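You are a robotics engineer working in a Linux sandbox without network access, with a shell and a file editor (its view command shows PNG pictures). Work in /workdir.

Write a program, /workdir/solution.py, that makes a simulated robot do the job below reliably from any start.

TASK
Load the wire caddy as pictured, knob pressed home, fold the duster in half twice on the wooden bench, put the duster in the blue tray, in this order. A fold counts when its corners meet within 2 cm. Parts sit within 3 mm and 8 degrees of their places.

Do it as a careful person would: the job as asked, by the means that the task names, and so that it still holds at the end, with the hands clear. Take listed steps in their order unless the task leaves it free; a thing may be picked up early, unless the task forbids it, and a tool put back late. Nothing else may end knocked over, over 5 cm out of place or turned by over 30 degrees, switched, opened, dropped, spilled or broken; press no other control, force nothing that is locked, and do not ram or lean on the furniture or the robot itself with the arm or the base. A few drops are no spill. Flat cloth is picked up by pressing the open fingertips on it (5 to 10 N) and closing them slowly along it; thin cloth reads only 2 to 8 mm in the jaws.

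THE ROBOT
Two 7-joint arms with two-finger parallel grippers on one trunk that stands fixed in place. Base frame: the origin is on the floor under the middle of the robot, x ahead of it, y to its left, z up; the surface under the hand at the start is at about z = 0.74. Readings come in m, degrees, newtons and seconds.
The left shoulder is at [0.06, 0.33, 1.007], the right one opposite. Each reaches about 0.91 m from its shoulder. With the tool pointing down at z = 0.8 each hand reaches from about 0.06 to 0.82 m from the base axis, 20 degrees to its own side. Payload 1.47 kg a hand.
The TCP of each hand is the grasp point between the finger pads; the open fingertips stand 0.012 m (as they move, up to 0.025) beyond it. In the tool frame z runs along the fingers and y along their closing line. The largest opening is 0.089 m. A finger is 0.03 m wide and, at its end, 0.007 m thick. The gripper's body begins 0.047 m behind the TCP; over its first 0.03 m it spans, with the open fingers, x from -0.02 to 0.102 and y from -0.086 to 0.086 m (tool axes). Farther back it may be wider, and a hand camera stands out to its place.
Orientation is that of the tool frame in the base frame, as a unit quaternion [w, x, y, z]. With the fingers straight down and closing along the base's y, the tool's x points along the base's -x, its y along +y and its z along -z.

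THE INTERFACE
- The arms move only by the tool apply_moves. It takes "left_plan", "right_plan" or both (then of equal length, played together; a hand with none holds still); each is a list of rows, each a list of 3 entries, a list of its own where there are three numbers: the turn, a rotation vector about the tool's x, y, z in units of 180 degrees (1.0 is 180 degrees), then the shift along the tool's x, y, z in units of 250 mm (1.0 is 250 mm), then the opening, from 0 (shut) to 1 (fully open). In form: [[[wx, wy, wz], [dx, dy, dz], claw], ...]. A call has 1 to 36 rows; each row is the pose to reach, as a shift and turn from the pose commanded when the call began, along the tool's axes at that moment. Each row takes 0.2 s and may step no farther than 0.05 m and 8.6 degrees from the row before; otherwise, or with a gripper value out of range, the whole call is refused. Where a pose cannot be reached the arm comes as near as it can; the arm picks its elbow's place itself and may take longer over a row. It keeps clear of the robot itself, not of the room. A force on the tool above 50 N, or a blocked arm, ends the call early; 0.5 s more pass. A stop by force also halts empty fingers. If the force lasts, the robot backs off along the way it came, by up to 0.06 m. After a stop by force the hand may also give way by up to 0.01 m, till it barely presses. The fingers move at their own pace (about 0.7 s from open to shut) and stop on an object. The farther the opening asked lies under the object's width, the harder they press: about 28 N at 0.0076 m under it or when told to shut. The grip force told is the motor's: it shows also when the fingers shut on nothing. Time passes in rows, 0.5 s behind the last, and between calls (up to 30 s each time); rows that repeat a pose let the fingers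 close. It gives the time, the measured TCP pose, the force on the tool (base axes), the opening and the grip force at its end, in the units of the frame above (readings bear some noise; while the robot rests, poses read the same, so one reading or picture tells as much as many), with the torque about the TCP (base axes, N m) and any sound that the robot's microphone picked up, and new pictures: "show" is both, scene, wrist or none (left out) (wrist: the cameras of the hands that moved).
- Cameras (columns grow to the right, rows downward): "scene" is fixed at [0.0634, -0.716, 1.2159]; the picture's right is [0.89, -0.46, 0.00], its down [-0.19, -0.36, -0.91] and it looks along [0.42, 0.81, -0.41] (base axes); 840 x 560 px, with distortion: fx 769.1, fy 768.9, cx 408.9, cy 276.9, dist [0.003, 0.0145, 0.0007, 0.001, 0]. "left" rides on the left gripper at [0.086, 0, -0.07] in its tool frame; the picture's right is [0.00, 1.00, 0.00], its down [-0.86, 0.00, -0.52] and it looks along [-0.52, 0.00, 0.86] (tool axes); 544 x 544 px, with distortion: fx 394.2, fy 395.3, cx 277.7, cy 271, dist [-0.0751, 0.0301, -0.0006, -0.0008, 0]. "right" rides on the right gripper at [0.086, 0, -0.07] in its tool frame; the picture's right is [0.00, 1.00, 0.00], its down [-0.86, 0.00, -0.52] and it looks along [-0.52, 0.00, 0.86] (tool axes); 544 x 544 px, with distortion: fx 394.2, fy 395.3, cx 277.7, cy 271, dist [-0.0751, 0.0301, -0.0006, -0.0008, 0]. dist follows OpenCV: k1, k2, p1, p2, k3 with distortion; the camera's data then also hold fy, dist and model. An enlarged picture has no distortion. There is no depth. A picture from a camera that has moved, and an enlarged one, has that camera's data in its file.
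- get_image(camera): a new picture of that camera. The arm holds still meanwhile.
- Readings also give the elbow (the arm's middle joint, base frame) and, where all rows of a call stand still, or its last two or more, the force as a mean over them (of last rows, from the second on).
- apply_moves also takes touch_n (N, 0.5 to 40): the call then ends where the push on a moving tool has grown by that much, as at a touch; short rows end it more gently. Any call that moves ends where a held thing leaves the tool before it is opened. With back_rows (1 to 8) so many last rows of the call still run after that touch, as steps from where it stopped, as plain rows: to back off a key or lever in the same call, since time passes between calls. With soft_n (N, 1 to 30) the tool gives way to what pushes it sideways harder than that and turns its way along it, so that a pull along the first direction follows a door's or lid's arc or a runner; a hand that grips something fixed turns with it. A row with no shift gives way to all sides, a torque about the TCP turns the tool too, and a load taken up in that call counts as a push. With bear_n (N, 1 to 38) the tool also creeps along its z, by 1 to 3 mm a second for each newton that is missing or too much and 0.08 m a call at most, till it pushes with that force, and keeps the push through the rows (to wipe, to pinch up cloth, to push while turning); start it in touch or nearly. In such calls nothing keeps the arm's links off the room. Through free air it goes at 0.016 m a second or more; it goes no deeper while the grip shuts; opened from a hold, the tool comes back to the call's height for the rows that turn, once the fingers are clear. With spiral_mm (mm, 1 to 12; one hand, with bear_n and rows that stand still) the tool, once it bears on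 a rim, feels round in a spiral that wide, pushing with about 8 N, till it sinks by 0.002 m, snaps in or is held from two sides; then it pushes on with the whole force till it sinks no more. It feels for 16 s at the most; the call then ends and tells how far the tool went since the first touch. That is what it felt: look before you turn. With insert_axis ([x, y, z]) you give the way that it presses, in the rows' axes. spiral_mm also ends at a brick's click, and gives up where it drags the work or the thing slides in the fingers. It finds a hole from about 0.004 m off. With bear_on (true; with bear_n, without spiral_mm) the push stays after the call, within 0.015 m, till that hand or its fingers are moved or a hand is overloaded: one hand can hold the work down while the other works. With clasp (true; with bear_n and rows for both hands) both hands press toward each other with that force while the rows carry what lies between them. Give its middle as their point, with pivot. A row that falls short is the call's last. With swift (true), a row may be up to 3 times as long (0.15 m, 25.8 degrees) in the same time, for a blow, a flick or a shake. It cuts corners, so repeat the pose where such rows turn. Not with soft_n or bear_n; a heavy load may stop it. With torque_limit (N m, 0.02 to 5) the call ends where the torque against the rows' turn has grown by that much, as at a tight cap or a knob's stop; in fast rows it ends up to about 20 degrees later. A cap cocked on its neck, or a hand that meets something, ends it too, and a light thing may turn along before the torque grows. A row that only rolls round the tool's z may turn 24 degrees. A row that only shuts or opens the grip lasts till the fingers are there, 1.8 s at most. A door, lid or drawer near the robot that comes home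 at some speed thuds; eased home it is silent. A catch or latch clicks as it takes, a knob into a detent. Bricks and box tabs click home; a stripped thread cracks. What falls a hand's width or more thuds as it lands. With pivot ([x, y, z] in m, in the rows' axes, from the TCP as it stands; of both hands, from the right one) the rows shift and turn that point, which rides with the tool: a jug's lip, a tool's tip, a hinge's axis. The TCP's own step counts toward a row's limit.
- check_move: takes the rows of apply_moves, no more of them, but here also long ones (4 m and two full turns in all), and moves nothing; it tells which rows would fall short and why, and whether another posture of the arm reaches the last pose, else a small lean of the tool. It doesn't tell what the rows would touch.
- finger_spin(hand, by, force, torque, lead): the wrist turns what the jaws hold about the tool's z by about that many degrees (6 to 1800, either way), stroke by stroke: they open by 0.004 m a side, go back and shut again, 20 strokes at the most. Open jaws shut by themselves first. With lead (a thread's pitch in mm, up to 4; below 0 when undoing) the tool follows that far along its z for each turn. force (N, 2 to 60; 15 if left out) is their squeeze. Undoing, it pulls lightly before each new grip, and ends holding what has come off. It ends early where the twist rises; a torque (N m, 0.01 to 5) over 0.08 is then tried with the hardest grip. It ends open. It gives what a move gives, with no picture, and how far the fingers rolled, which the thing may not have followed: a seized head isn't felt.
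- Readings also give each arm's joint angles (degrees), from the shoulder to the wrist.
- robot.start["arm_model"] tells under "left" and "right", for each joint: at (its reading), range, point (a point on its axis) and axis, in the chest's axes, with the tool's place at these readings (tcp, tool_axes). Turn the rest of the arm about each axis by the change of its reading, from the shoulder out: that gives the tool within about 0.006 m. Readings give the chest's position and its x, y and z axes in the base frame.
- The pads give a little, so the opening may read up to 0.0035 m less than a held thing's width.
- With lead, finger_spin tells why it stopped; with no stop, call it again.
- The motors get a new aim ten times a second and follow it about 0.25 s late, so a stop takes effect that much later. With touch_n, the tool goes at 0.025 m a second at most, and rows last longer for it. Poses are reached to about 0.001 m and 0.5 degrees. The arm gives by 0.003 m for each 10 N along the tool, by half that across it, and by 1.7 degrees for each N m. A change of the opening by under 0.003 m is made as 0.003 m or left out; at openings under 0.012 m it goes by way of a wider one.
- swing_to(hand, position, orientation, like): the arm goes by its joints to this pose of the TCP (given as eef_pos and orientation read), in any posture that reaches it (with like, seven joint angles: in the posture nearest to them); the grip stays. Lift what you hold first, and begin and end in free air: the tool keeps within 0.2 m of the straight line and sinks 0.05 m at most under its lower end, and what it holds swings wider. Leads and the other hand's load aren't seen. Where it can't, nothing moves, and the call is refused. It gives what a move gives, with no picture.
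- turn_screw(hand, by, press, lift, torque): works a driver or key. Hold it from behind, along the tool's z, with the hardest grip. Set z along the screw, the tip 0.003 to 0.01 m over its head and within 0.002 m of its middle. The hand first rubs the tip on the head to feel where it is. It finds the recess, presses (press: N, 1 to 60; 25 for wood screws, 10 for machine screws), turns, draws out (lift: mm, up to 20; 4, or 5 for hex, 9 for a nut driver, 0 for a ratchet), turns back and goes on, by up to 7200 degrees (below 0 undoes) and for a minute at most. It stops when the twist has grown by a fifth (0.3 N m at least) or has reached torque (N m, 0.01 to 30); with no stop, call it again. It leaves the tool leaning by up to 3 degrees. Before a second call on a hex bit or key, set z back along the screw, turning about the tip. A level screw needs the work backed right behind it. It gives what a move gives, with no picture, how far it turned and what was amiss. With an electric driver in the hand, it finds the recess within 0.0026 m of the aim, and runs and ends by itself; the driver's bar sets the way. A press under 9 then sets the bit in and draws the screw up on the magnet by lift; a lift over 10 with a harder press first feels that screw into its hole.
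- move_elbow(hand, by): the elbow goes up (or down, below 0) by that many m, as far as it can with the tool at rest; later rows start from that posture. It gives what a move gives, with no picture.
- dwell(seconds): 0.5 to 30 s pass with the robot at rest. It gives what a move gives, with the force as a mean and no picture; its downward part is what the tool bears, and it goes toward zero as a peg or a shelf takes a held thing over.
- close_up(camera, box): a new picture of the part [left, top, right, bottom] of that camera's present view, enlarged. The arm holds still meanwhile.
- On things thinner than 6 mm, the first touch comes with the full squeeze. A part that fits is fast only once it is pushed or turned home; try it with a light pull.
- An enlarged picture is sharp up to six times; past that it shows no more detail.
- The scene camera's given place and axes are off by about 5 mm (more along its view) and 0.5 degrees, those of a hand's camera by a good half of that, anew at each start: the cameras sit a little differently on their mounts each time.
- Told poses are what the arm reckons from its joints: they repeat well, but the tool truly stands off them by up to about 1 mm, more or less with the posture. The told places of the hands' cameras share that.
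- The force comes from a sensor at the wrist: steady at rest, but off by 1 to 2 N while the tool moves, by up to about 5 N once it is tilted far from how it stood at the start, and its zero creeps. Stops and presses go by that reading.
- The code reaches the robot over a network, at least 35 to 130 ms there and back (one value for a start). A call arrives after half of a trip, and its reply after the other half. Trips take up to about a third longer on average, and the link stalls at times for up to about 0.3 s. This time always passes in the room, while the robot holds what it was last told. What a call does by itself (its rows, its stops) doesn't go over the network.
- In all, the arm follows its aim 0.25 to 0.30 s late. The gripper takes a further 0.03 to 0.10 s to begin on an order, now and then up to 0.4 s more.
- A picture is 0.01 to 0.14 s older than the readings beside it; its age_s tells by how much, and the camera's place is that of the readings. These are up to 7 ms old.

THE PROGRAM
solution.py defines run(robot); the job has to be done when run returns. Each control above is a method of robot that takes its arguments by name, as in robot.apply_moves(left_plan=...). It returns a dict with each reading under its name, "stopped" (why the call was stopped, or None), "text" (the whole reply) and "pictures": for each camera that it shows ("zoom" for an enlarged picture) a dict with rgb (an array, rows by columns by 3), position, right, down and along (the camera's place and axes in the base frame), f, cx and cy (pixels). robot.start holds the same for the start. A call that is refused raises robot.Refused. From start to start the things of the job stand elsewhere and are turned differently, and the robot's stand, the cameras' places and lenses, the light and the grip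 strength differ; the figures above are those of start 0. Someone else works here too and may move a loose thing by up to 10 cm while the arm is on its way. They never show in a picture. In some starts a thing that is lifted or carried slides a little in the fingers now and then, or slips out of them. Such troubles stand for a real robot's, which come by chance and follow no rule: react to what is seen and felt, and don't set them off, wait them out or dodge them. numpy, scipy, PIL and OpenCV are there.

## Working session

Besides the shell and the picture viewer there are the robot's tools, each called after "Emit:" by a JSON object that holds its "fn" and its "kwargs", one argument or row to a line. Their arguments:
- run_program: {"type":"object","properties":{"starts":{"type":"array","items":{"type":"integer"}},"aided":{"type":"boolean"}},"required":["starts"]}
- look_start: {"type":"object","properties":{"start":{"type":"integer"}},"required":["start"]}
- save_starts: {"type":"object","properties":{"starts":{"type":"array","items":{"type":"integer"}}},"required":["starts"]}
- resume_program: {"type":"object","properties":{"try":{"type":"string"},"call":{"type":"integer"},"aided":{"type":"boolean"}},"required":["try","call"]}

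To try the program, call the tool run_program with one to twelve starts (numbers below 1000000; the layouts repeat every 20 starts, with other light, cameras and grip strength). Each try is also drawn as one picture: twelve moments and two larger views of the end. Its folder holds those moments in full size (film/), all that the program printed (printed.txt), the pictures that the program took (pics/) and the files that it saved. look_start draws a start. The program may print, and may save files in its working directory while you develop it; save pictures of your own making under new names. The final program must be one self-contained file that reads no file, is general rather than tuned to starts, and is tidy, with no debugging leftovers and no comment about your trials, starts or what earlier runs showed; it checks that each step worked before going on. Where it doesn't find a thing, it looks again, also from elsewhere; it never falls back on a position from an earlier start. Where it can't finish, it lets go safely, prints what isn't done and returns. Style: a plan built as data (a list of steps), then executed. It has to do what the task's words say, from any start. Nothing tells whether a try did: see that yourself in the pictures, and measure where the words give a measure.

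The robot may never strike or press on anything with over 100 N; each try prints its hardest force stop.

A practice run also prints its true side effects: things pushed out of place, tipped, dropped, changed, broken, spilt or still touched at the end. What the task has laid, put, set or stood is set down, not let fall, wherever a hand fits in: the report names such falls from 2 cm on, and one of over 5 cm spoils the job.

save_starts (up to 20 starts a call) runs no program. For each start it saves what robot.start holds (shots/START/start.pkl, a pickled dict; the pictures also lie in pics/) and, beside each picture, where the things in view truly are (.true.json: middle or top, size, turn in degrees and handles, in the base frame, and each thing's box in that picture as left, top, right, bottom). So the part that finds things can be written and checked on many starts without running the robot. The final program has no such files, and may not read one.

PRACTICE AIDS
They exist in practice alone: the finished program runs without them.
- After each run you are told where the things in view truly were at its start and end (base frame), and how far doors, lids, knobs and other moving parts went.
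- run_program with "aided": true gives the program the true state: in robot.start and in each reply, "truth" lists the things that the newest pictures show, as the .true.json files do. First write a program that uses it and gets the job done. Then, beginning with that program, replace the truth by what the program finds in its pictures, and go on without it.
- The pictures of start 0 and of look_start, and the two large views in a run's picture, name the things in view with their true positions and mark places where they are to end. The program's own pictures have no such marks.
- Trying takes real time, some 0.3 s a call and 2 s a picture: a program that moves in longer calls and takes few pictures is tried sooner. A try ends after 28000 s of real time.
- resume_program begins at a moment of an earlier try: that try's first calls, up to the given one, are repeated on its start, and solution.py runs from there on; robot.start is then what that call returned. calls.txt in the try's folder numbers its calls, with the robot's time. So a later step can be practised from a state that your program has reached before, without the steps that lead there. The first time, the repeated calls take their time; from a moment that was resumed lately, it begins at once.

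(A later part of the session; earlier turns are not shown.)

Emit:
{"fn": "run_program", "kwargs": {
  "starts": [424,425,426,427,428,429,430,431,432,433,434,435]
}}

```text
start 424: the program ran to its end; ended at 441 s after 237 calls; force stops 0; side effects: none; picture: runs/052_start424/film.png
truly, at the start (base frame, m): wire reel middle [0.436, 0.418, 0.763], turned -5.0 degrees; wire reel middle [0.477, 0.221, 0.763], turned -101.0 degrees; wire reel middle [0.347, 0.419, 0.763], turned 162.0 degrees; wire reel middle [0.458, 0.345, 0.763], turned -90.0 degrees; wire reel middle [0.354, 0.275, 0.763], turned 32.0 degrees; wire reel middle [0.378, 0.345, 0.763], turned -90.0 degrees; top bar middle [0.528, 0.438, 0.758], turned 96.0 degrees; knob middle [0.37, 0.19, 0.75], turned -174.0 degrees; duster middle [0.51, 0.051, 0.758], its own corners [[0.45, 0.065, 0.743], [0.492, -0.017, 0.743], [0.603, -0.031, 0.743], [0.531, 0.2, 0.746]], 44% lying open; wooden bench top [0.695, 0.065, 0.74], turned -90.0 degrees; blue tray top [0.435, -0.298, 0.744], turned -89.0 degrees; wire caddy board middle [0.49, 0.345, 0.748], turned -90.0 degrees; wire caddy middle [0.595, 0.345, 0.793], turned -90.0 degrees; wire caddy leaflet middle [0.771, 0.066, 0.873], turned -89.0 degrees; red plug middle [0.569, 0.526, 0.746], turned -1.0 degrees; red plug middle [0.611, 0.526, 0.746], turned -179.0 degrees
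truly, at the end (base frame, m): wire reel middle [0.596, 0.412, 0.775], turned -11.0 degrees; wire reel middle [0.596, 0.345, 0.775], turned -100.0 degrees; wire reel middle [0.595, 0.28, 0.775], turned 162.0 degrees; wire reel middle [0.595, 0.412, 0.799], turned -90.0 degrees; wire reel middle [0.595, 0.346, 0.799], turned 11.0 degrees; wire reel middle [0.595, 0.281, 0.799], turned -90.0 degrees; top bar middle [0.596, 0.345, 0.818], turned 90.0 degrees; knob middle [0.595, 0.346, 0.834], turned -118.0 degrees; duster middle [0.437, -0.295, 0.756], its own corners [[0.373, -0.348, 0.767], [0.375, -0.357, 0.747], [0.373, -0.36, 0.752], [0.374, -0.361, 0.761]], 25% lying open; wooden bench top [0.695, 0.065, 0.74], turned -90.0 degrees; blue tray top [0.435, -0.298, 0.744], turned -89.0 degrees; wire caddy board middle [0.49, 0.345, 0.748], turned -90.0 degrees; blue tray middle [0.435, -0.298, 0.752], turned -89.0 degrees; red plug middle [0.569, 0.526, 0.746], turned -1.0 degrees; wire caddy middle [0.595, 0.346, 0.793], turned -90.0 degrees; red plug middle [0.611, 0.526, 0.746], turned -179.0 degrees
The caddy is loaded, and the duster lies folded in the tray.

start 425: the program ran to its end; ended at 437 s after 245 calls; force stops 0; side effects: none; picture: runs/052_start425/film.png
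truly, at the start (base frame, m): wire reel middle [0.489, 0.395, 0.763], turned -171.0 degrees; wire reel middle [0.508, 0.211, 0.763], turned -90.0 degrees; wire reel middle [0.404, 0.44, 0.76], turned -73.0 degrees; wire reel middle [0.498, 0.294, 0.763], turned 123.0 degrees; wire reel middle [0.415, 0.181, 0.763], turned -24.0 degrees; wire reel middle [0.409, 0.292, 0.763], turned -76.0 degrees; top bar middle [0.569, 0.317, 0.758], turned -90.0 degrees; knob middle [0.534, 0.151, 0.748], turned -110.0 degrees; duster middle [0.56, 0.001, 0.758], its own corners [[0.5, 0.015, 0.743], [0.542, -0.067, 0.743], [0.653, -0.081, 0.743], [0.581, 0.15, 0.746]], 44% lying open; wooden bench top [0.745, 0.015, 0.74], turned -90.0 degrees; blue tray top [0.494, -0.341, 0.744], turned -97.0 degrees; wire caddy board middle [0.54, 0.295, 0.748], turned -90.0 degrees; blue tray middle [0.494, -0.341, 0.752], turned -97.0 degrees; wire caddy leaflet middle [0.821, 0.001, 0.873], turned -91.0 degrees; wire caddy middle [0.645, 0.295, 0.793], turned -90.0 degrees
truly, at the end (base frame, m): wire reel middle [0.646, 0.361, 0.775], turned -171.0 degrees; wire reel middle [0.646, 0.296, 0.775], turned -90.0 degrees; wire reel middle [0.646, 0.229, 0.775], turned -64.0 degrees; wire reel middle [0.646, 0.361, 0.799], turned 123.0 degrees; wire reel middle [0.645, 0.296, 0.799], turned -24.0 degrees; wire reel middle [0.646, 0.229, 0.799], turned -76.0 degrees; top bar middle [0.646, 0.295, 0.818], turned -90.0 degrees; knob middle [0.646, 0.295, 0.834], turned -108.0 degrees; duster middle [0.493, -0.338, 0.756], its own corners [[0.422, -0.384, 0.766], [0.423, -0.388, 0.747], [0.42, -0.393, 0.752], [0.419, -0.394, 0.76]], 26% lying open; wooden bench top [0.745, 0.015, 0.74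], turned -90.0 degrees; blue tray top [0.494, -0.341, 0.744], turned -97.0 degrees; blue tray middle [0.494, -0.341, 0.752], turned -97.0 degrees; wire caddy board middle [0.54, 0.295, 0.748], turned -90.0 degrees; red plug middle [0.619, 0.476, 0.746], turned -1.0 degrees; red lead middle [0.64, 0.558, 0.743]; red plug middle [0.661, 0.476, 0.746], turned -179.0 degrees
The caddy is loaded, and the duster lies folded in the tray.

start 426: the program ran to its end; ended at 531 s after 267 calls; force stops 0; side effects: none; picture: runs/052_start426/film.png
truly, at the start (base frame, m): wire reel middle [0.408, 0.529, 0.763], turned -90.0 degrees; wire reel middle [0.432, 0.345, 0.763], turned -145.0 degrees; wire reel middle [0.343, 0.588, 0.76], turned -42.0 degrees; wire reel middle [0.408, 0.445, 0.763], turned -90.0 degrees; wire reel middle [0.299, 0.357, 0.763], turned 57.0 degrees; wire reel middle [0.317, 0.469, 0.763], turned -100.0 degrees; top bar middle [0.469, 0.467, 0.758], turned -90.0 degrees; knob middle [0.522, 0.316, 0.759], turned 46.0 degrees; duster middle [0.46, 0.151, 0.758], its own corners [[0.4, 0.165, 0.743], [0.442, 0.083, 0.743], [0.553, 0.069, 0.743], [0.481, 0.3, 0.746]], 44% lying open; wooden bench top [0.645, 0.165, 0.74], turned -90.0 degrees; blue tray top [0.383, -0.193, 0.744], turned -92.0 degrees; wire caddy leaflet middle [0.716, 0.169, 0.873], turned -93.0 degrees; blue tray middle [0.383, -0.193, 0.752], turned -92.0 degrees; wire caddy board middle [0.44, 0.445, 0.748], turned -90.0 degrees; wire caddy middle [0.545, 0.445, 0.793], turned -90.0 degrees; red plug middle [0.519, 0.626, 0.746], turned -1.0 degrees
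truly, at the end (base frame, m): wire reel middle [0.545, 0.512, 0.775], turned -90.0 degrees; wire reel middle [0.546, 0.445, 0.775], turned 144.0 degrees; wire reel middle [0.546, 0.38, 0.775], turned -45.0 degrees; wire reel middle [0.545, 0.512, 0.799], turned -90.0 degrees; wire reel middle [0.545, 0.446, 0.799], turned 52.0 degrees; wire reel middle [0.545, 0.38, 0.799], turned -100.0 degrees; top bar middle [0.545, 0.445, 0.818], turned -90.0 degrees; knob middle [0.545, 0.446, 0.834], turned -159.0 degrees; duster middle [0.378, -0.19, 0.756], its own corners [[0.317, -0.245, 0.765], [0.316, -0.254, 0.747], [0.312, -0.254, 0.753], [0.315, -0.258, 0.76]], 26% lying open; wooden bench top [0.645, 0.165, 0.74], turned -90.0 degrees; blue tray top [0.383, -0.193, 0.744], turned -92.0 degrees; wire caddy board middle [0.44, 0.445, 0.748], turned -90.0 degrees; wire caddy middle [0.545, 0.446, 0.793], turned -90.0 degrees; red plug middle [0.561, 0.626, 0.746], turned -179.0 degrees; blue tray middle [0.383, -0.193, 0.752], turned -92.0 degrees; black plug middle [0.594, 0.626, 0.746], turned -1.0 degrees
The caddy is loaded, and the duster lies folded in the tray.

start 427: the program ran to its end; ended at 443 s after 226 calls; force stops 0; side effects: none; picture: runs/052_start427/film.png
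truly, at the start (base frame, m): wire reel middle [0.558, 0.529, 0.763], turned -90.0 degrees; wire reel middle [0.647, 0.298, 0.759], turned 176.0 degrees; wire reel middle [0.429, 0.582, 0.759], turned -40.0 degrees; wire reel middle [0.558, 0.445, 0.763], turned -90.0 degrees; wire reel middle [0.468, 0.299, 0.759], turned 143.0 degrees; wire reel middle [0.449, 0.454, 0.763], turned 35.0 degrees; top bar middle [0.619, 0.467, 0.758], turned -90.0 degrees; knob middle [0.529, 0.287, 0.75], turned 170.0 degrees; duster middle [0.61, 0.15, 0.758], its own corners [[0.55, 0.165, 0.743], [0.592, 0.083, 0.743], [0.704, 0.068, 0.743], [0.627, 0.282, 0.762]], 44% lying open; wooden bench top [0.795, 0.165, 0.74], turned -90.0 degrees; blue tray top [0.544, -0.212, 0.744], turned -94.0 degrees; blue tray middle [0.544, -0.212, 0.752], turned -94.0 degrees; wire caddy board middle [0.59, 0.445, 0.748], turned -90.0 degrees
truly, at the end (base frame, m): wire reel middle [0.696, 0.512, 0.775], turned -90.0 degrees; wire reel middle [0.695, 0.445, 0.775], turned -170.0 degrees; wire reel middle [0.696, 0.379, 0.775], turned -97.0 degrees; wire reel middle [0.695, 0.511, 0.799], turned -90.0 degrees; wire reel middle [0.695, 0.445, 0.799], turned 140.0 degrees; wire reel middle [0.695, 0.379, 0.799], turned 30.0 degrees; top bar middle [0.695, 0.445, 0.818], turned -90.0 degrees; knob middle [0.695, 0.445, 0.834], turned 33.0 degrees; duster middle [0.542, -0.209, 0.756], its own corners [[0.475, -0.255, 0.768], [0.47, -0.263, 0.747], [0.471, -0.265, 0.752], [0.474, -0.268, 0.763]], 26% lying open; wooden bench top [0.795, 0.165, 0.74], turned -90.0 degrees; blue tray top [0.544, -0.212, 0.744], turned -94.0 degrees; wire caddy board middle [0.59, 0.445, 0.748], turned -90.0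 degrees; blue tray middle [0.544, -0.212, 0.752], turned -94.0 degrees
The caddy is loaded, and the duster lies folded in the tray.

start 428: the program ran to its end; ended at 422 s after 220 calls; force stops 0; side effects: none; picture: runs/052_start428/film.png
truly, at the start (base frame, m): wire reel middle [0.434, 0.523, 0.763], turned 167.0 degrees; wire reel middle [0.458, 0.361, 0.763], turned -90.0 degrees; wire reel middle [0.361, 0.521, 0.763], turned -57.0 degrees; wire reel middle [0.417, 0.437, 0.763], turned 59.0 degrees; wire reel middle [0.351, 0.323, 0.763], turned -3.0 degrees; wire reel middle [0.346, 0.447, 0.763], turned 24.0 degrees; top bar middle [0.519, 0.467, 0.758], turned -90.0 degrees; knob middle [0.499, 0.3, 0.75], turned 0.0 degrees; duster middle [0.51, 0.151, 0.758], its own corners [[0.45, 0.165, 0.743], [0.492, 0.083, 0.743], [0.603, 0.069, 0.743], [0.531, 0.3, 0.746]], 44% lying open; wooden bench top [0.695, 0.165, 0.74], turned -90.0 degrees; blue tray top [0.442, -0.215, 0.744], turned -101.0 degrees; wire caddy board middle [0.49, 0.445, 0.748], turned -90.0 degrees; wire caddy middle [0.595, 0.445, 0.793], turned -90.0 degrees; red plug middle [0.569, 0.626, 0.746], turned -1.0 degrees; blue tray middle [0.442, -0.215, 0.752], turned -101.0 degrees; red plug middle [0.611, 0.626, 0.746], turned -179.0 degrees
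truly, at the end (base frame, m): wire reel middle [0.596, 0.512, 0.775], turned 166.0 degrees; wire reel middle [0.596, 0.446, 0.775], turned -90.0 degrees; wire reel middle [0.596, 0.38, 0.775], turned -57.0 degrees; wire reel middle [0.596, 0.512, 0.799], turned 59.0 degrees; wire reel middle [0.596, 0.445, 0.799], turned -3.0 degrees; wire reel middle [0.596, 0.38, 0.799], turned 23.0 degrees; top bar middle [0.596, 0.445, 0.818], turned -90.0 degrees; knob middle [0.596, 0.446, 0.834], turned 72.0 degrees; duster middle [0.44, -0.213, 0.756], its own corners [[0.364, -0.249, 0.767], [0.366, -0.259, 0.748], [0.363, -0.259, 0.753], [0.363, -0.264, 0.761]], 26% lying open; wooden bench top [0.695, 0.165, 0.74], turned -90.0 degrees; blue tray top [0.442, -0.215, 0.744], turned -101.0 degrees; wire caddy board middle [0.49, 0.445, 0.748], turned -90.0 degrees; wire caddy middle [0.596, 0.446, 0.793], turned -90.0 degrees; blue tray middle [0.442, -0.215, 0.752], turned -101.0 degrees; red plug middle [0.569, 0.626, 0.746], turned -1.0 degrees; red plug middle [0.611, 0.626, 0.746], turned -179.0 degrees
The caddy is loaded, and the duster lies folded in the tray.

start 429: the program ran to its end; ended at 391 s after 214 calls; force stops 0; side effects: none; picture: runs/052_start429/film.png
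truly, at the start (base frame, m): wire reel middle [0.437, 0.402, 0.763], turned -177.0 degrees; wire reel middle [0.458, 0.211, 0.763], turned -90.0 degrees; wire reel middle [0.366, 0.177, 0.763], turned 5.0 degrees; wire reel middle [0.458, 0.295, 0.763], turned -90.0 degrees; wire reel middle [0.523, 0.179, 0.763], turned 102.0 degrees; wire reel middle [0.33, 0.297, 0.76], turned 25.0 degrees; top bar middle [0.519, 0.317, 0.758], turned -90.0 degrees; knob middle [0.505, 0.422, 0.759], turned 176.0 degrees; duster middle [0.51, 0.001, 0.758], its own corners [[0.45, 0.015, 0.743], [0.492, -0.067, 0.743], [0.603, -0.081, 0.743], [0.531, 0.15, 0.746]], 44% lying open; wooden bench top [0.695, 0.015, 0.74], turned -90.0 degrees; blue tray top [0.436, -0.348, 0.744], turned -90.0 degrees; red plug middle [0.569, 0.476, 0.746], turned -1.0 degrees; wire caddy board middle [0.49, 0.295, 0.748], turned -90.0 degrees; wire caddy middle [0.595, 0.295, 0.793], turned -90.0 degrees; red plug middle [0.611, 0.476, 0.746], turned -179.0 degrees; black plug middle [0.644, 0.476, 0.746], turned -1.0 degrees
truly, at the end (base frame, m): wire reel middle [0.596, 0.361, 0.775], turned -177.0 degrees; wire reel middle [0.595, 0.295, 0.775], turned -90.0 degrees; wire reel middle [0.596, 0.23, 0.775], turned 5.0 degrees; wire reel middle [0.595, 0.361, 0.799], turned -90.0 degrees; wire reel middle [0.596, 0.295, 0.799], turned 87.0 degrees; wire reel middle [0.596, 0.23, 0.799], turned 106.0 degrees; top bar middle [0.596, 0.295, 0.818], turned -90.0 degrees; knob middle [0.596, 0.295, 0.834], turned 176.0 degrees; duster middle [0.438, -0.345, 0.756], its own corners [[0.372, -0.396, 0.767], [0.371, -0.399, 0.747], [0.371, -0.407, 0.752], [0.37, -0.407, 0.76]], 26% lying open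; wooden bench top [0.695, 0.015, 0.74], turned -90.0 degrees; blue tray top [0.436, -0.348, 0.744], turned -90.0 degrees; blue tray middle [0.436, -0.348, 0.752], turned -90.0 degrees; wire caddy board middle [0.49, 0.295, 0.748], turned -90.0 degrees; red plug middle [0.569, 0.476, 0.746], turned -1.0 degrees; red lead middle [0.59, 0.558, 0.743]; red plug middle [0.611, 0.476, 0.746], turned -179.0 degrees
The caddy is loaded, and the duster lies folded in the tray.

start 430: the program ran to its end; ended at 413 s after 226 calls; force stops 0; side effects: none; picture: runs/052_start430/film.png
truly, at the start (base frame, m): wire reel middle [0.359, 0.479, 0.763], turned 135.0 degrees; wire reel middle [0.41, 0.251, 0.76], turned -88.0 degrees; wire reel middle [0.279, 0.477, 0.759], turned 161.0 degrees; wire reel middle [0.408, 0.395, 0.763], turned -90.0 degrees; wire reel middle [0.341, 0.263, 0.763], turned -77.0 degrees; wire reel middle [0.293, 0.404, 0.763], turned -11.0 degrees; top bar middle [0.469, 0.417, 0.758], turned -90.0 degrees; knob middle [0.407, 0.343, 0.759], turned -69.0 degrees; duster middle [0.457, 0.132, 0.758], its own corners [[0.397, 0.146, 0.743], [0.443, 0.068, 0.743], [0.548, 0.047, 0.746], [0.481, 0.271, 0.769]], 46% lying open; wooden bench top [0.645, 0.115, 0.74], turned -90.0 degrees; blue tray top [0.382, -0.254, 0.744], turned -88.0 degrees; wire caddy leaflet middle [0.714, 0.116, 0.873], turned -91.0 degrees; wire caddy board middle [0.44, 0.395, 0.748], turned -90.0 degrees; red plug middle [0.519, 0.576, 0.746], turned -1.0 degrees; wire caddy middle [0.545, 0.395, 0.793], turned -90.0 degrees; red plug middle [0.561, 0.576, 0.746], turned -179.0 degrees
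truly, at the end (base frame, m): wire reel middle [0.545, 0.33, 0.775], turned 86.0 degrees; wire reel middle [0.546, 0.331, 0.799], turned -12.0 degrees; duster middle [0.382, -0.25, 0.756], its own corners [[0.317, -0.302, 0.765], [0.318, -0.31, 0.747], [0.316, -0.312, 0.752], [0.315, -0.314, 0.76]], 26% lying open; blue tray top [0.382, -0.254, 0.744], turned -88.0 degrees; wire caddy board middle [0.44, 0.395, 0.748], turned -90.0 degrees; wire caddy middle [0.545, 0.396, 0.793], turned -90.0 degrees; blue tray middle [0.382, -0.254, 0.752], turned -88.0 degrees
The caddy is loaded, and the duster lies folded in the tray.

start 431: the program ran to its end; ended at 461 s after 233 calls; force stops 0; side effects: none; picture: runs/052_start431/film.png
truly, at the start (base frame, m): wire reel middle [0.508, 0.379, 0.763], turned -90.0 degrees; wire reel middle [0.508, 0.211, 0.763], turned -90.0 degrees; wire reel middle [0.428, 0.379, 0.763], turned -90.0 degrees; wire reel middle [0.508, 0.295, 0.763], turned -90.0 degrees; wire reel middle [0.415, 0.199, 0.763], turned -2.0 degrees; wire reel middle [0.382, 0.307, 0.76], turned -170.0 degrees; top bar middle [0.578, 0.361, 0.758], turned 99.0 degrees; knob middle [0.452, 0.265, 0.759], turned -135.0 degrees; duster middle [0.56, 0.001, 0.758], its own corners [[0.5, 0.015, 0.743], [0.542, -0.067, 0.743], [0.654, -0.081, 0.743], [0.581, 0.15, 0.746]], 44% lying open; wooden bench top [0.745, 0.015, 0.74], turned -90.0 degrees; blue tray top [0.484, -0.348, 0.744], turned -94.0 degrees; wire caddy board middle [0.54, 0.295, 0.748], turned -90.0 degrees; wire caddy leaflet middle [0.81, 0.015, 0.873], turned -90.0 degrees; wire caddy middle [0.645, 0.295, 0.793], turned -90.0 degrees; red plug middle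 [0.619, 0.476, 0.746], turned -1.0 degrees; blue tray middle [0.484, -0.348, 0.752], turned -94.0 degrees
truly, at the end (base frame, m): wire reel middle [0.646, 0.362, 0.775], turned -91.0 degrees; wire reel middle [0.646, 0.296, 0.775], turned -90.0 degrees; wire reel middle [0.646, 0.229, 0.775], turned -90.0 degrees; wire reel middle [0.646, 0.361, 0.799], turned -90.0 degrees; wire reel middle [0.645, 0.295, 0.799], turned -2.0 degrees; wire reel middle [0.646, 0.23, 0.799], turned -90.0 degrees; top bar middle [0.645, 0.296, 0.818], turned 90.0 degrees; knob middle [0.645, 0.296, 0.834], turned -135.0 degrees; duster middle [0.485, -0.344, 0.756], its own corners [[0.416, -0.391, 0.765], [0.415, -0.397, 0.747], [0.414, -0.402, 0.752], [0.415, -0.404, 0.761]], 26% lying open; wooden bench top [0.745, 0.015, 0.74], turned -90.0 degrees; blue tray top [0.484, -0.348, 0.744], turned -94.0 degrees; blue tray middle [0.484, -0.348, 0.752], turned -94.0 degrees; wire caddy board middle [0.54, 0.295, 0.748], turned -90.0 degrees; red plug middle [0.619, 0.476, 0.746], turned -1.0 degrees; red lead middle [0.64, 0.558, 0.743]; red plug middle [0.661, 0.476, 0.746], turned -179.0 degrees
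The caddy is loaded, and the duster lies folded in the tray.

start 432: the program ran to its end; ended at 471 s after 249 calls; force stops 0; side effects: none; picture: runs/052_start432/film.png
truly, at the start (base frame, m): wire reel middle [0.508, 0.479, 0.763], turned -90.0 degrees; wire reel middle [0.505, 0.331, 0.763], turned 25.0 degrees; wire reel middle [0.421, 0.525, 0.763], turned -60.0 degrees; wire reel middle [0.508, 0.395, 0.763], turned -90.0 degrees; wire reel middle [0.428, 0.311, 0.763], turned -90.0 degrees; wire reel middle [0.428, 0.395, 0.763], turned -90.0 degrees; top bar middle [0.569, 0.417, 0.758], turned -90.0 degrees; knob middle [0.365, 0.27, 0.75], turned 87.0 degrees; duster middle [0.56, 0.101, 0.758], its own corners [[0.5, 0.115, 0.743], [0.542, 0.033, 0.743], [0.653, 0.019, 0.743], [0.581, 0.25, 0.746]], 44% lying open; wooden bench top [0.745, 0.115, 0.74], turned -90.0 degrees; blue tray top [0.489, -0.25, 0.744], turned -94.0 degrees; wire caddy board middle [0.54, 0.395, 0.748], turned -90.0 degrees; red plug middle [0.619, 0.576, 0.746], turned -1.0 degrees; wire caddy middle [0.645, 0.395, 0.793], turned -90.0 degrees; red plug middle [0.661, 0.576, 0.746], turned -179.0 degrees; black plug middle [0.694, 0.576, 0.746], turned -1.0 degrees
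truly, at the end (base frame, m): wire reel middle [0.645, 0.461, 0.775], turned -90.0 degrees; wire reel middle [0.646, 0.396, 0.775], turned 25.0 degrees; wire reel middle [0.646, 0.33, 0.775], turned -53.0 degrees; wire reel middle [0.646, 0.461, 0.799], turned -90.0 degrees; wire reel middle [0.646, 0.395, 0.799], turned -90.0 degrees; wire reel middle [0.646, 0.33, 0.799], turned -89.0 degrees; top bar middle [0.646, 0.396, 0.818], turned -90.0 degrees; knob middle [0.645, 0.396, 0.834], turned -31.0 degrees; duster middle [0.489, -0.245, 0.756], its own corners [[0.421, -0.293, 0.768], [0.42, -0.3, 0.747], [0.417, -0.303, 0.752], [0.418, -0.306, 0.763]], 26% lying open; wooden bench top [0.745, 0.115, 0.74], turned -90.0 degrees; blue tray top [0.489, -0.25, 0.744], turned -94.0 degrees; wire caddy board middle [0.54, 0.395, 0.748], turned -90.0 degrees; blue tray middle [0.489, -0.25, 0.752], turned -94.0 degrees; red plug middle [0.619, 0.576, 0.746], turned -1.0 degrees; wire caddy middle [0.645, 0.396, 0.793], turned -90.0 degrees; red plug middle [0.661, 0.576, 0.746], turned -179.0 degrees
The caddy is loaded, and the duster lies folded in the tray.

start 433: the program ran to its end; ended at 377 s after 201 calls; force stops 0; side effects: none; picture: runs/052_start433/film.png
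truly, at the start (base frame, m): wire reel middle [0.44, 0.487, 0.763], turned 103.0 degrees; wire reel middle [0.445, 0.281, 0.763], turned -180.0 degrees; wire reel middle [0.38, 0.263, 0.763], turned -171.0 degrees; wire reel middle [0.458, 0.395, 0.763], turned -90.0 degrees; wire reel middle [0.351, 0.335, 0.763], turned -176.0 degrees; wire reel middle [0.344, 0.404, 0.763], turned 12.0 degrees; top bar middle [0.519, 0.417, 0.758], turned -90.0 degrees; knob middle [0.471, 0.329, 0.759], turned 116.0 degrees; duster middle [0.51, 0.101, 0.758], its own corners [[0.45, 0.115, 0.743], [0.492, 0.033, 0.743], [0.603, 0.019, 0.743], [0.531, 0.25, 0.746]], 44% lying open; wooden bench top [0.695, 0.115, 0.74], turned -90.0 degrees; blue tray top [0.441, -0.257, 0.744], turned -87.0 degrees; wire caddy board middle [0.49, 0.395, 0.748], turned -90.0 degrees; wire caddy middle [0.595, 0.395, 0.793], turned -90.0 degrees; red plug middle [0.569, 0.576, 0.746], turned -1.0 degrees; red plug middle [0.611, 0.576, 0.746], turned -179.0 degrees; black plug middle [0.644, 0.576, 0.746], turned -1.0 degrees
truly, at the end (base frame, m): wire reel middle [0.596, 0.462, 0.775], turned 103.0 degrees; wire reel middle [0.596, 0.396, 0.775], turned -165.0 degrees; wire reel middle [0.596, 0.33, 0.775], turned -171.0 degrees; wire reel middle [0.596, 0.462, 0.799], turned -90.0 degrees; wire reel middle [0.595, 0.396, 0.799], turned -176.0 degrees; wire reel middle [0.595, 0.33, 0.799], turned 13.0 degrees; top bar middle [0.596, 0.395, 0.818], turned -90.0 degrees; knob middle [0.596, 0.396, 0.834], turned 112.0 degrees; duster middle [0.44, -0.251, 0.756], its own corners [[0.374, -0.304, 0.767], [0.381, -0.315, 0.747], [0.376, -0.316, 0.752], [0.375, -0.317, 0.761]], 26% lying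 open; wooden bench top [0.695, 0.115, 0.74], turned -90.0 degrees; blue tray top [0.441, -0.257, 0.744], turned -87.0 degrees; wire caddy board middle [0.49, 0.395, 0.748], turned -90.0 degrees; blue tray middle [0.441, -0.257, 0.752], turned -87.0 degrees; red plug middle [0.569, 0.576, 0.746], turned -1.0 degrees; wire caddy middle [0.596, 0.396, 0.793], turned -90.0 degrees; red plug middle [0.611, 0.576, 0.746], turned -179.0 degrees
The caddy is loaded, and the duster lies folded in the tray.

start 434: the program ran to its end; ended at 431 s after 234 calls; force stops 0; side effects: none; picture: runs/052_start434/film.png
truly, at the start (base frame, m): wire reel middle [0.458, 0.429, 0.763], turned -90.0 degrees; wire reel middle [0.458, 0.261, 0.763], turned -90.0 degrees; wire reel middle [0.524, 0.225, 0.763], turned 175.0 degrees; wire reel middle [0.458, 0.345, 0.763], turned -90.0 degrees; wire reel middle [0.36, 0.247, 0.763], turned -123.0 degrees; wire reel middle [0.379, 0.396, 0.763], turned 151.0 degrees; top bar middle [0.519, 0.367, 0.758], turned -90.0 degrees; knob middle [0.472, 0.505, 0.75], turned 12.0 degrees; duster middle [0.51, 0.051, 0.758], its own corners [[0.45, 0.065, 0.743], [0.492, -0.017, 0.743], [0.603, -0.031, 0.743], [0.531, 0.2, 0.746]], 44% lying open; wooden bench top [0.695, 0.065, 0.74], turned -90.0 degrees; blue tray top [0.422, -0.308, 0.744], turned -90.0 degrees; wire caddy board middle [0.49, 0.345, 0.748], turned -90.0 degrees; wire caddy middle [0.595, 0.345, 0.793], turned -90.0 degrees; red plug middle [0.569, 0.526, 0.746], turned -1.0 degrees; red plug middle [0.611, 0.526, 0.746], turned -179.0 degrees; black plug middle [0.644, 0.526, 0.746], turned -1.0 degrees
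truly, at the end (base frame, m): wire reel middle [0.596, 0.412, 0.775], turned -90.0 degrees; wire reel middle [0.596, 0.345, 0.775], turned -90.0 degrees; wire reel middle [0.595, 0.28, 0.775], turned 159.0 degrees; wire reel middle [0.595, 0.411, 0.799], turned -90.0 degrees; wire reel middle [0.595, 0.346, 0.799], turned -125.0 degrees; wire reel middle [0.596, 0.28, 0.799], turned 151.0 degrees; top bar middle [0.595, 0.346, 0.818], turned -90.0 degrees; knob middle [0.595, 0.346, 0.834], turned 157.0 degrees; duster middle [0.424, -0.305, 0.756], its own corners [[0.36, -0.36, 0.765], [0.362, -0.368, 0.747], [0.36, -0.371, 0.753], [0.359, -0.372, 0.762]], 27% lying open; wooden bench top [0.695, 0.065, 0.74], turned -90.0 degrees; blue tray top [0.422, -0.308, 0.744], turned -90.0 degrees; blue tray middle [0.422, -0.308, 0.752], turned -90.0 degrees; wire caddy board middle [0.49, 0.345, 0.748], turned -90.0 degrees; red plug middle [0.569, 0.526, 0.746], turned -1.0 degrees; wire caddy middle [0.595, 0.346, 0.793], turned -90.0 degrees; red plug middle [0.611, 0.526, 0.746], turned -179.0 degrees
The caddy is loaded, and the duster lies folded in the tray.

start 435: the program ran to its end; ended at 393 s after 211 calls; force stops 0; side effects: none; picture: runs/052_start435/film.png
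truly, at the start (base frame, m): wire reel middle [0.395, 0.406, 0.763], turned -34.0 degrees; wire reel middle [0.437, 0.177, 0.763], turned 165.0 degrees; wire reel middle [0.296, 0.385, 0.763], turned -137.0 degrees; wire reel middle [0.408, 0.295, 0.763], turned -90.0 degrees; wire reel middle [0.279, 0.177, 0.76], turned 52.0 degrees; wire reel middle [0.367, 0.148, 0.759], turned 96.0 degrees; top bar middle [0.47, 0.369, 0.758], turned 81.0 degrees; knob middle [0.352, 0.203, 0.759], turned 69.0 degrees; duster middle [0.46, 0.001, 0.758], its own corners [[0.4, 0.015, 0.743], [0.442, -0.067, 0.743], [0.553, -0.081, 0.743], [0.481, 0.15, 0.746]], 44% lying open; wooden bench top [0.645, 0.015, 0.74], turned -90.0 degrees; blue tray top [0.398, -0.336, 0.744], turned -82.0 degrees; wire caddy leaflet middle [0.712, 0.073, 0.873], turned -93.0 degrees; wire caddy board middle [0.44, 0.295, 0.748], turned -90.0 degrees; wire caddy middle [0.545, 0.295, 0.793], turned -90.0 degrees; red plug middle [0.519, 0.476, 0.746], turned -1.0 degrees; red plug middle [0.561, 0.476, 0.746], turned -179.0 degrees
truly, at the end (base frame, m): wire reel middle [0.545, 0.23, 0.775], turned -137.0 degrees; wire reel middle [0.545, 0.23, 0.799], turned 94.0 degrees; top bar middle [0.546, 0.295, 0.818], turned 90.0 degrees; duster middle [0.4, -0.333, 0.756], its own corners [[0.338, -0.392, 0.766], [0.345, -0.4, 0.747], [0.343, -0.402, 0.752], [0.345, -0.407, 0.76]], 26% lying open; blue tray top [0.398, -0.336, 0.744], turned -82.0 degrees; blue tray middle [0.398, -0.336, 0.752], turned -82.0 degrees; wire caddy board middle [0.44, 0.295, 0.748], turned -90.0 degrees; wire caddy middle [0.546, 0.296, 0.793], turned -90.0 degrees
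The caddy is loaded, and the duster lies folded in the tray.
```

View /workdir/runs/052_start430/film.png

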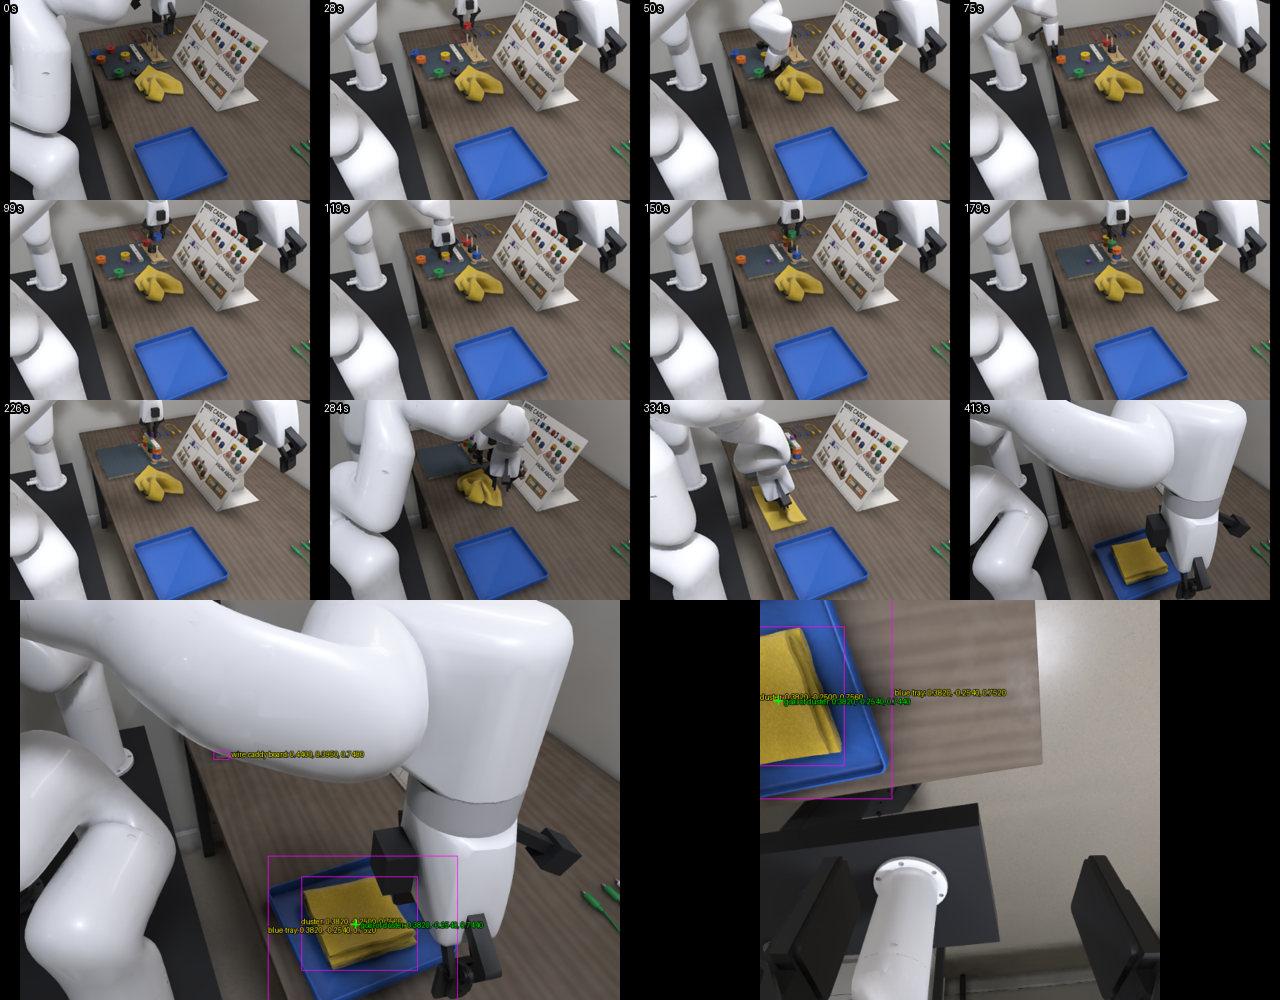

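View /workdir/runs/052_start435/film.png

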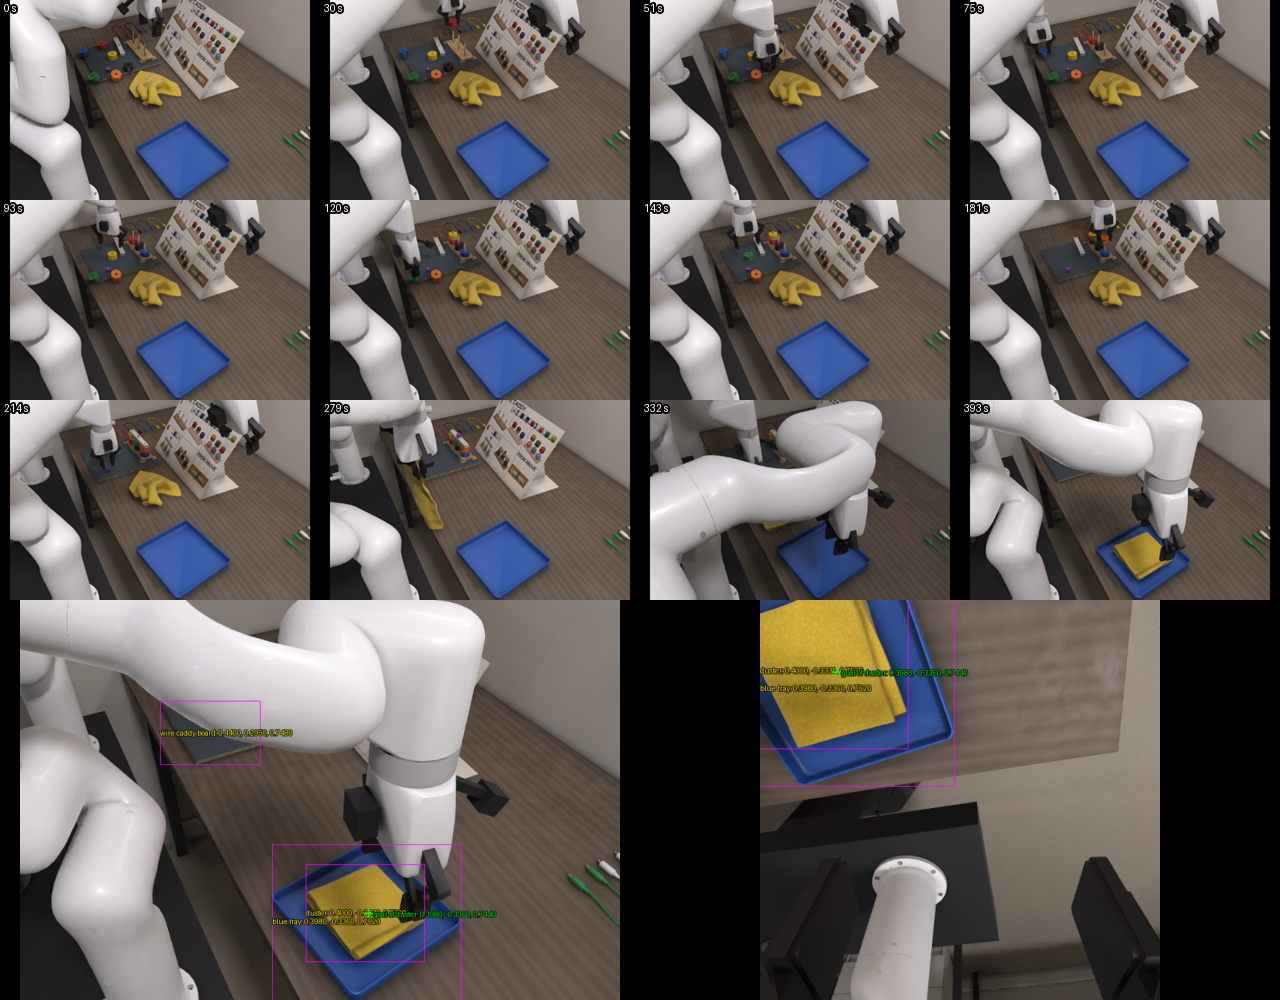

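```bash
cd /workdir && ls runs/052_start430 runs/052_start430/film; ls runs/052_start430/pics | grep png | tr '\n' ' '; echo; grep -n "" runs/052_start430/calls.txt | sed -n 120,170p | cut -c1-160
```

```text
runs/052_start430:
calls.txt
film
film.png
pics
printed.txt
solution.py

runs/052_start430/film:
00_0s.png
01_28s.png
02_50s.png
03_75s.png
04_99s.png
05_119s.png
06_150s.png
07_179s.png
08_226s.png
09_284s.png
10_334s.png
11_413s.png
000_left.png 000_right.png 000_scene.png 002_right.png 005_left.png 007_left.png 009_left.png 012_left.png 014_left.png 022_left.png 029_left.png 032_left.png 039_left.png 047_left.png 050_left.png 066_left.png 074_left.png 081_left.png 084_left.png 091_left.png 099_left.png 101_left.png 108_left.png 115_left.png 118_left.png 125_left.png 132_left.png 134_left.png 141_left.png 148_left.png 150_left.png 157_left.png 164_left.png 170_left.png 173_right.png 176_left.png 180_right.png 190_left.png 193_right.png 194_left.png 205_left.png 207_left.png 209_left.png 210_right.png 216_left.png 217_right.png 225_left.png 228_left.png 235_left.png 243_left.png 244_left.png 247_right.png 249_right.png 258_right.png 264_right.png 
120:120 200.7 s apply_moves
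121:121 200.8 s get_image
122:122 203.0 s apply_moves
123:123 203.1 s get_image
124:124 205.3 s apply_moves
125:125 206.9 s apply_moves
126:126 208.7 s apply_moves
127:127 210.5 s apply_moves
128:128 212.1 s apply_moves
129:129 212.2 s get_image
130:130 226.4 s apply_moves
131:131 228.1 s apply_moves
132:132 229.5 s apply_moves
133:133 230.7 s apply_moves
134:134 232.0 s apply_moves
135:135 232.1 s get_image
136:136 233.6 s apply_moves
137:137 237.0 s apply_moves
138:138 238.1 s apply_moves
139:139 239.1 s apply_moves
140:140 239.2 s get_image
141:141 242.0 s apply_moves
142:142 243.7 s apply_moves
143:143 243.8 s get_image
144:144 246.4 s apply_moves
145:145 249.1 s apply_moves
146:146 249.2 s get_image
147:147 252.1 s apply_moves
148:148 256.6 s apply_moves
149:149 256.7 s get_image
150:150 257.8 s apply_moves
151:151 259.6 s apply_moves
152:152 267.1 s apply_moves
153:153 269.0 s apply_moves
154:154 270.6 s apply_moves
155:155 273.0 s apply_moves
156:156 276.6 s apply_moves
157:157 278.8 s apply_moves
158:158 278.8 s get_image
159:159 283.8 s apply_moves
160:160 283.8 s get_image
161:161 284.0 s get_image
162:162 285.1 s apply_moves
163:163 286.9 s apply_moves
164:164 294.5 s apply_moves
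165:165 299.2 s apply_moves
166:166 305.1 s apply_moves
167:167 306.6 s apply_moves
168:168 308.9 s apply_moves
169:169 311.9 s apply_moves
170:170 314.9 s apply_moves
```

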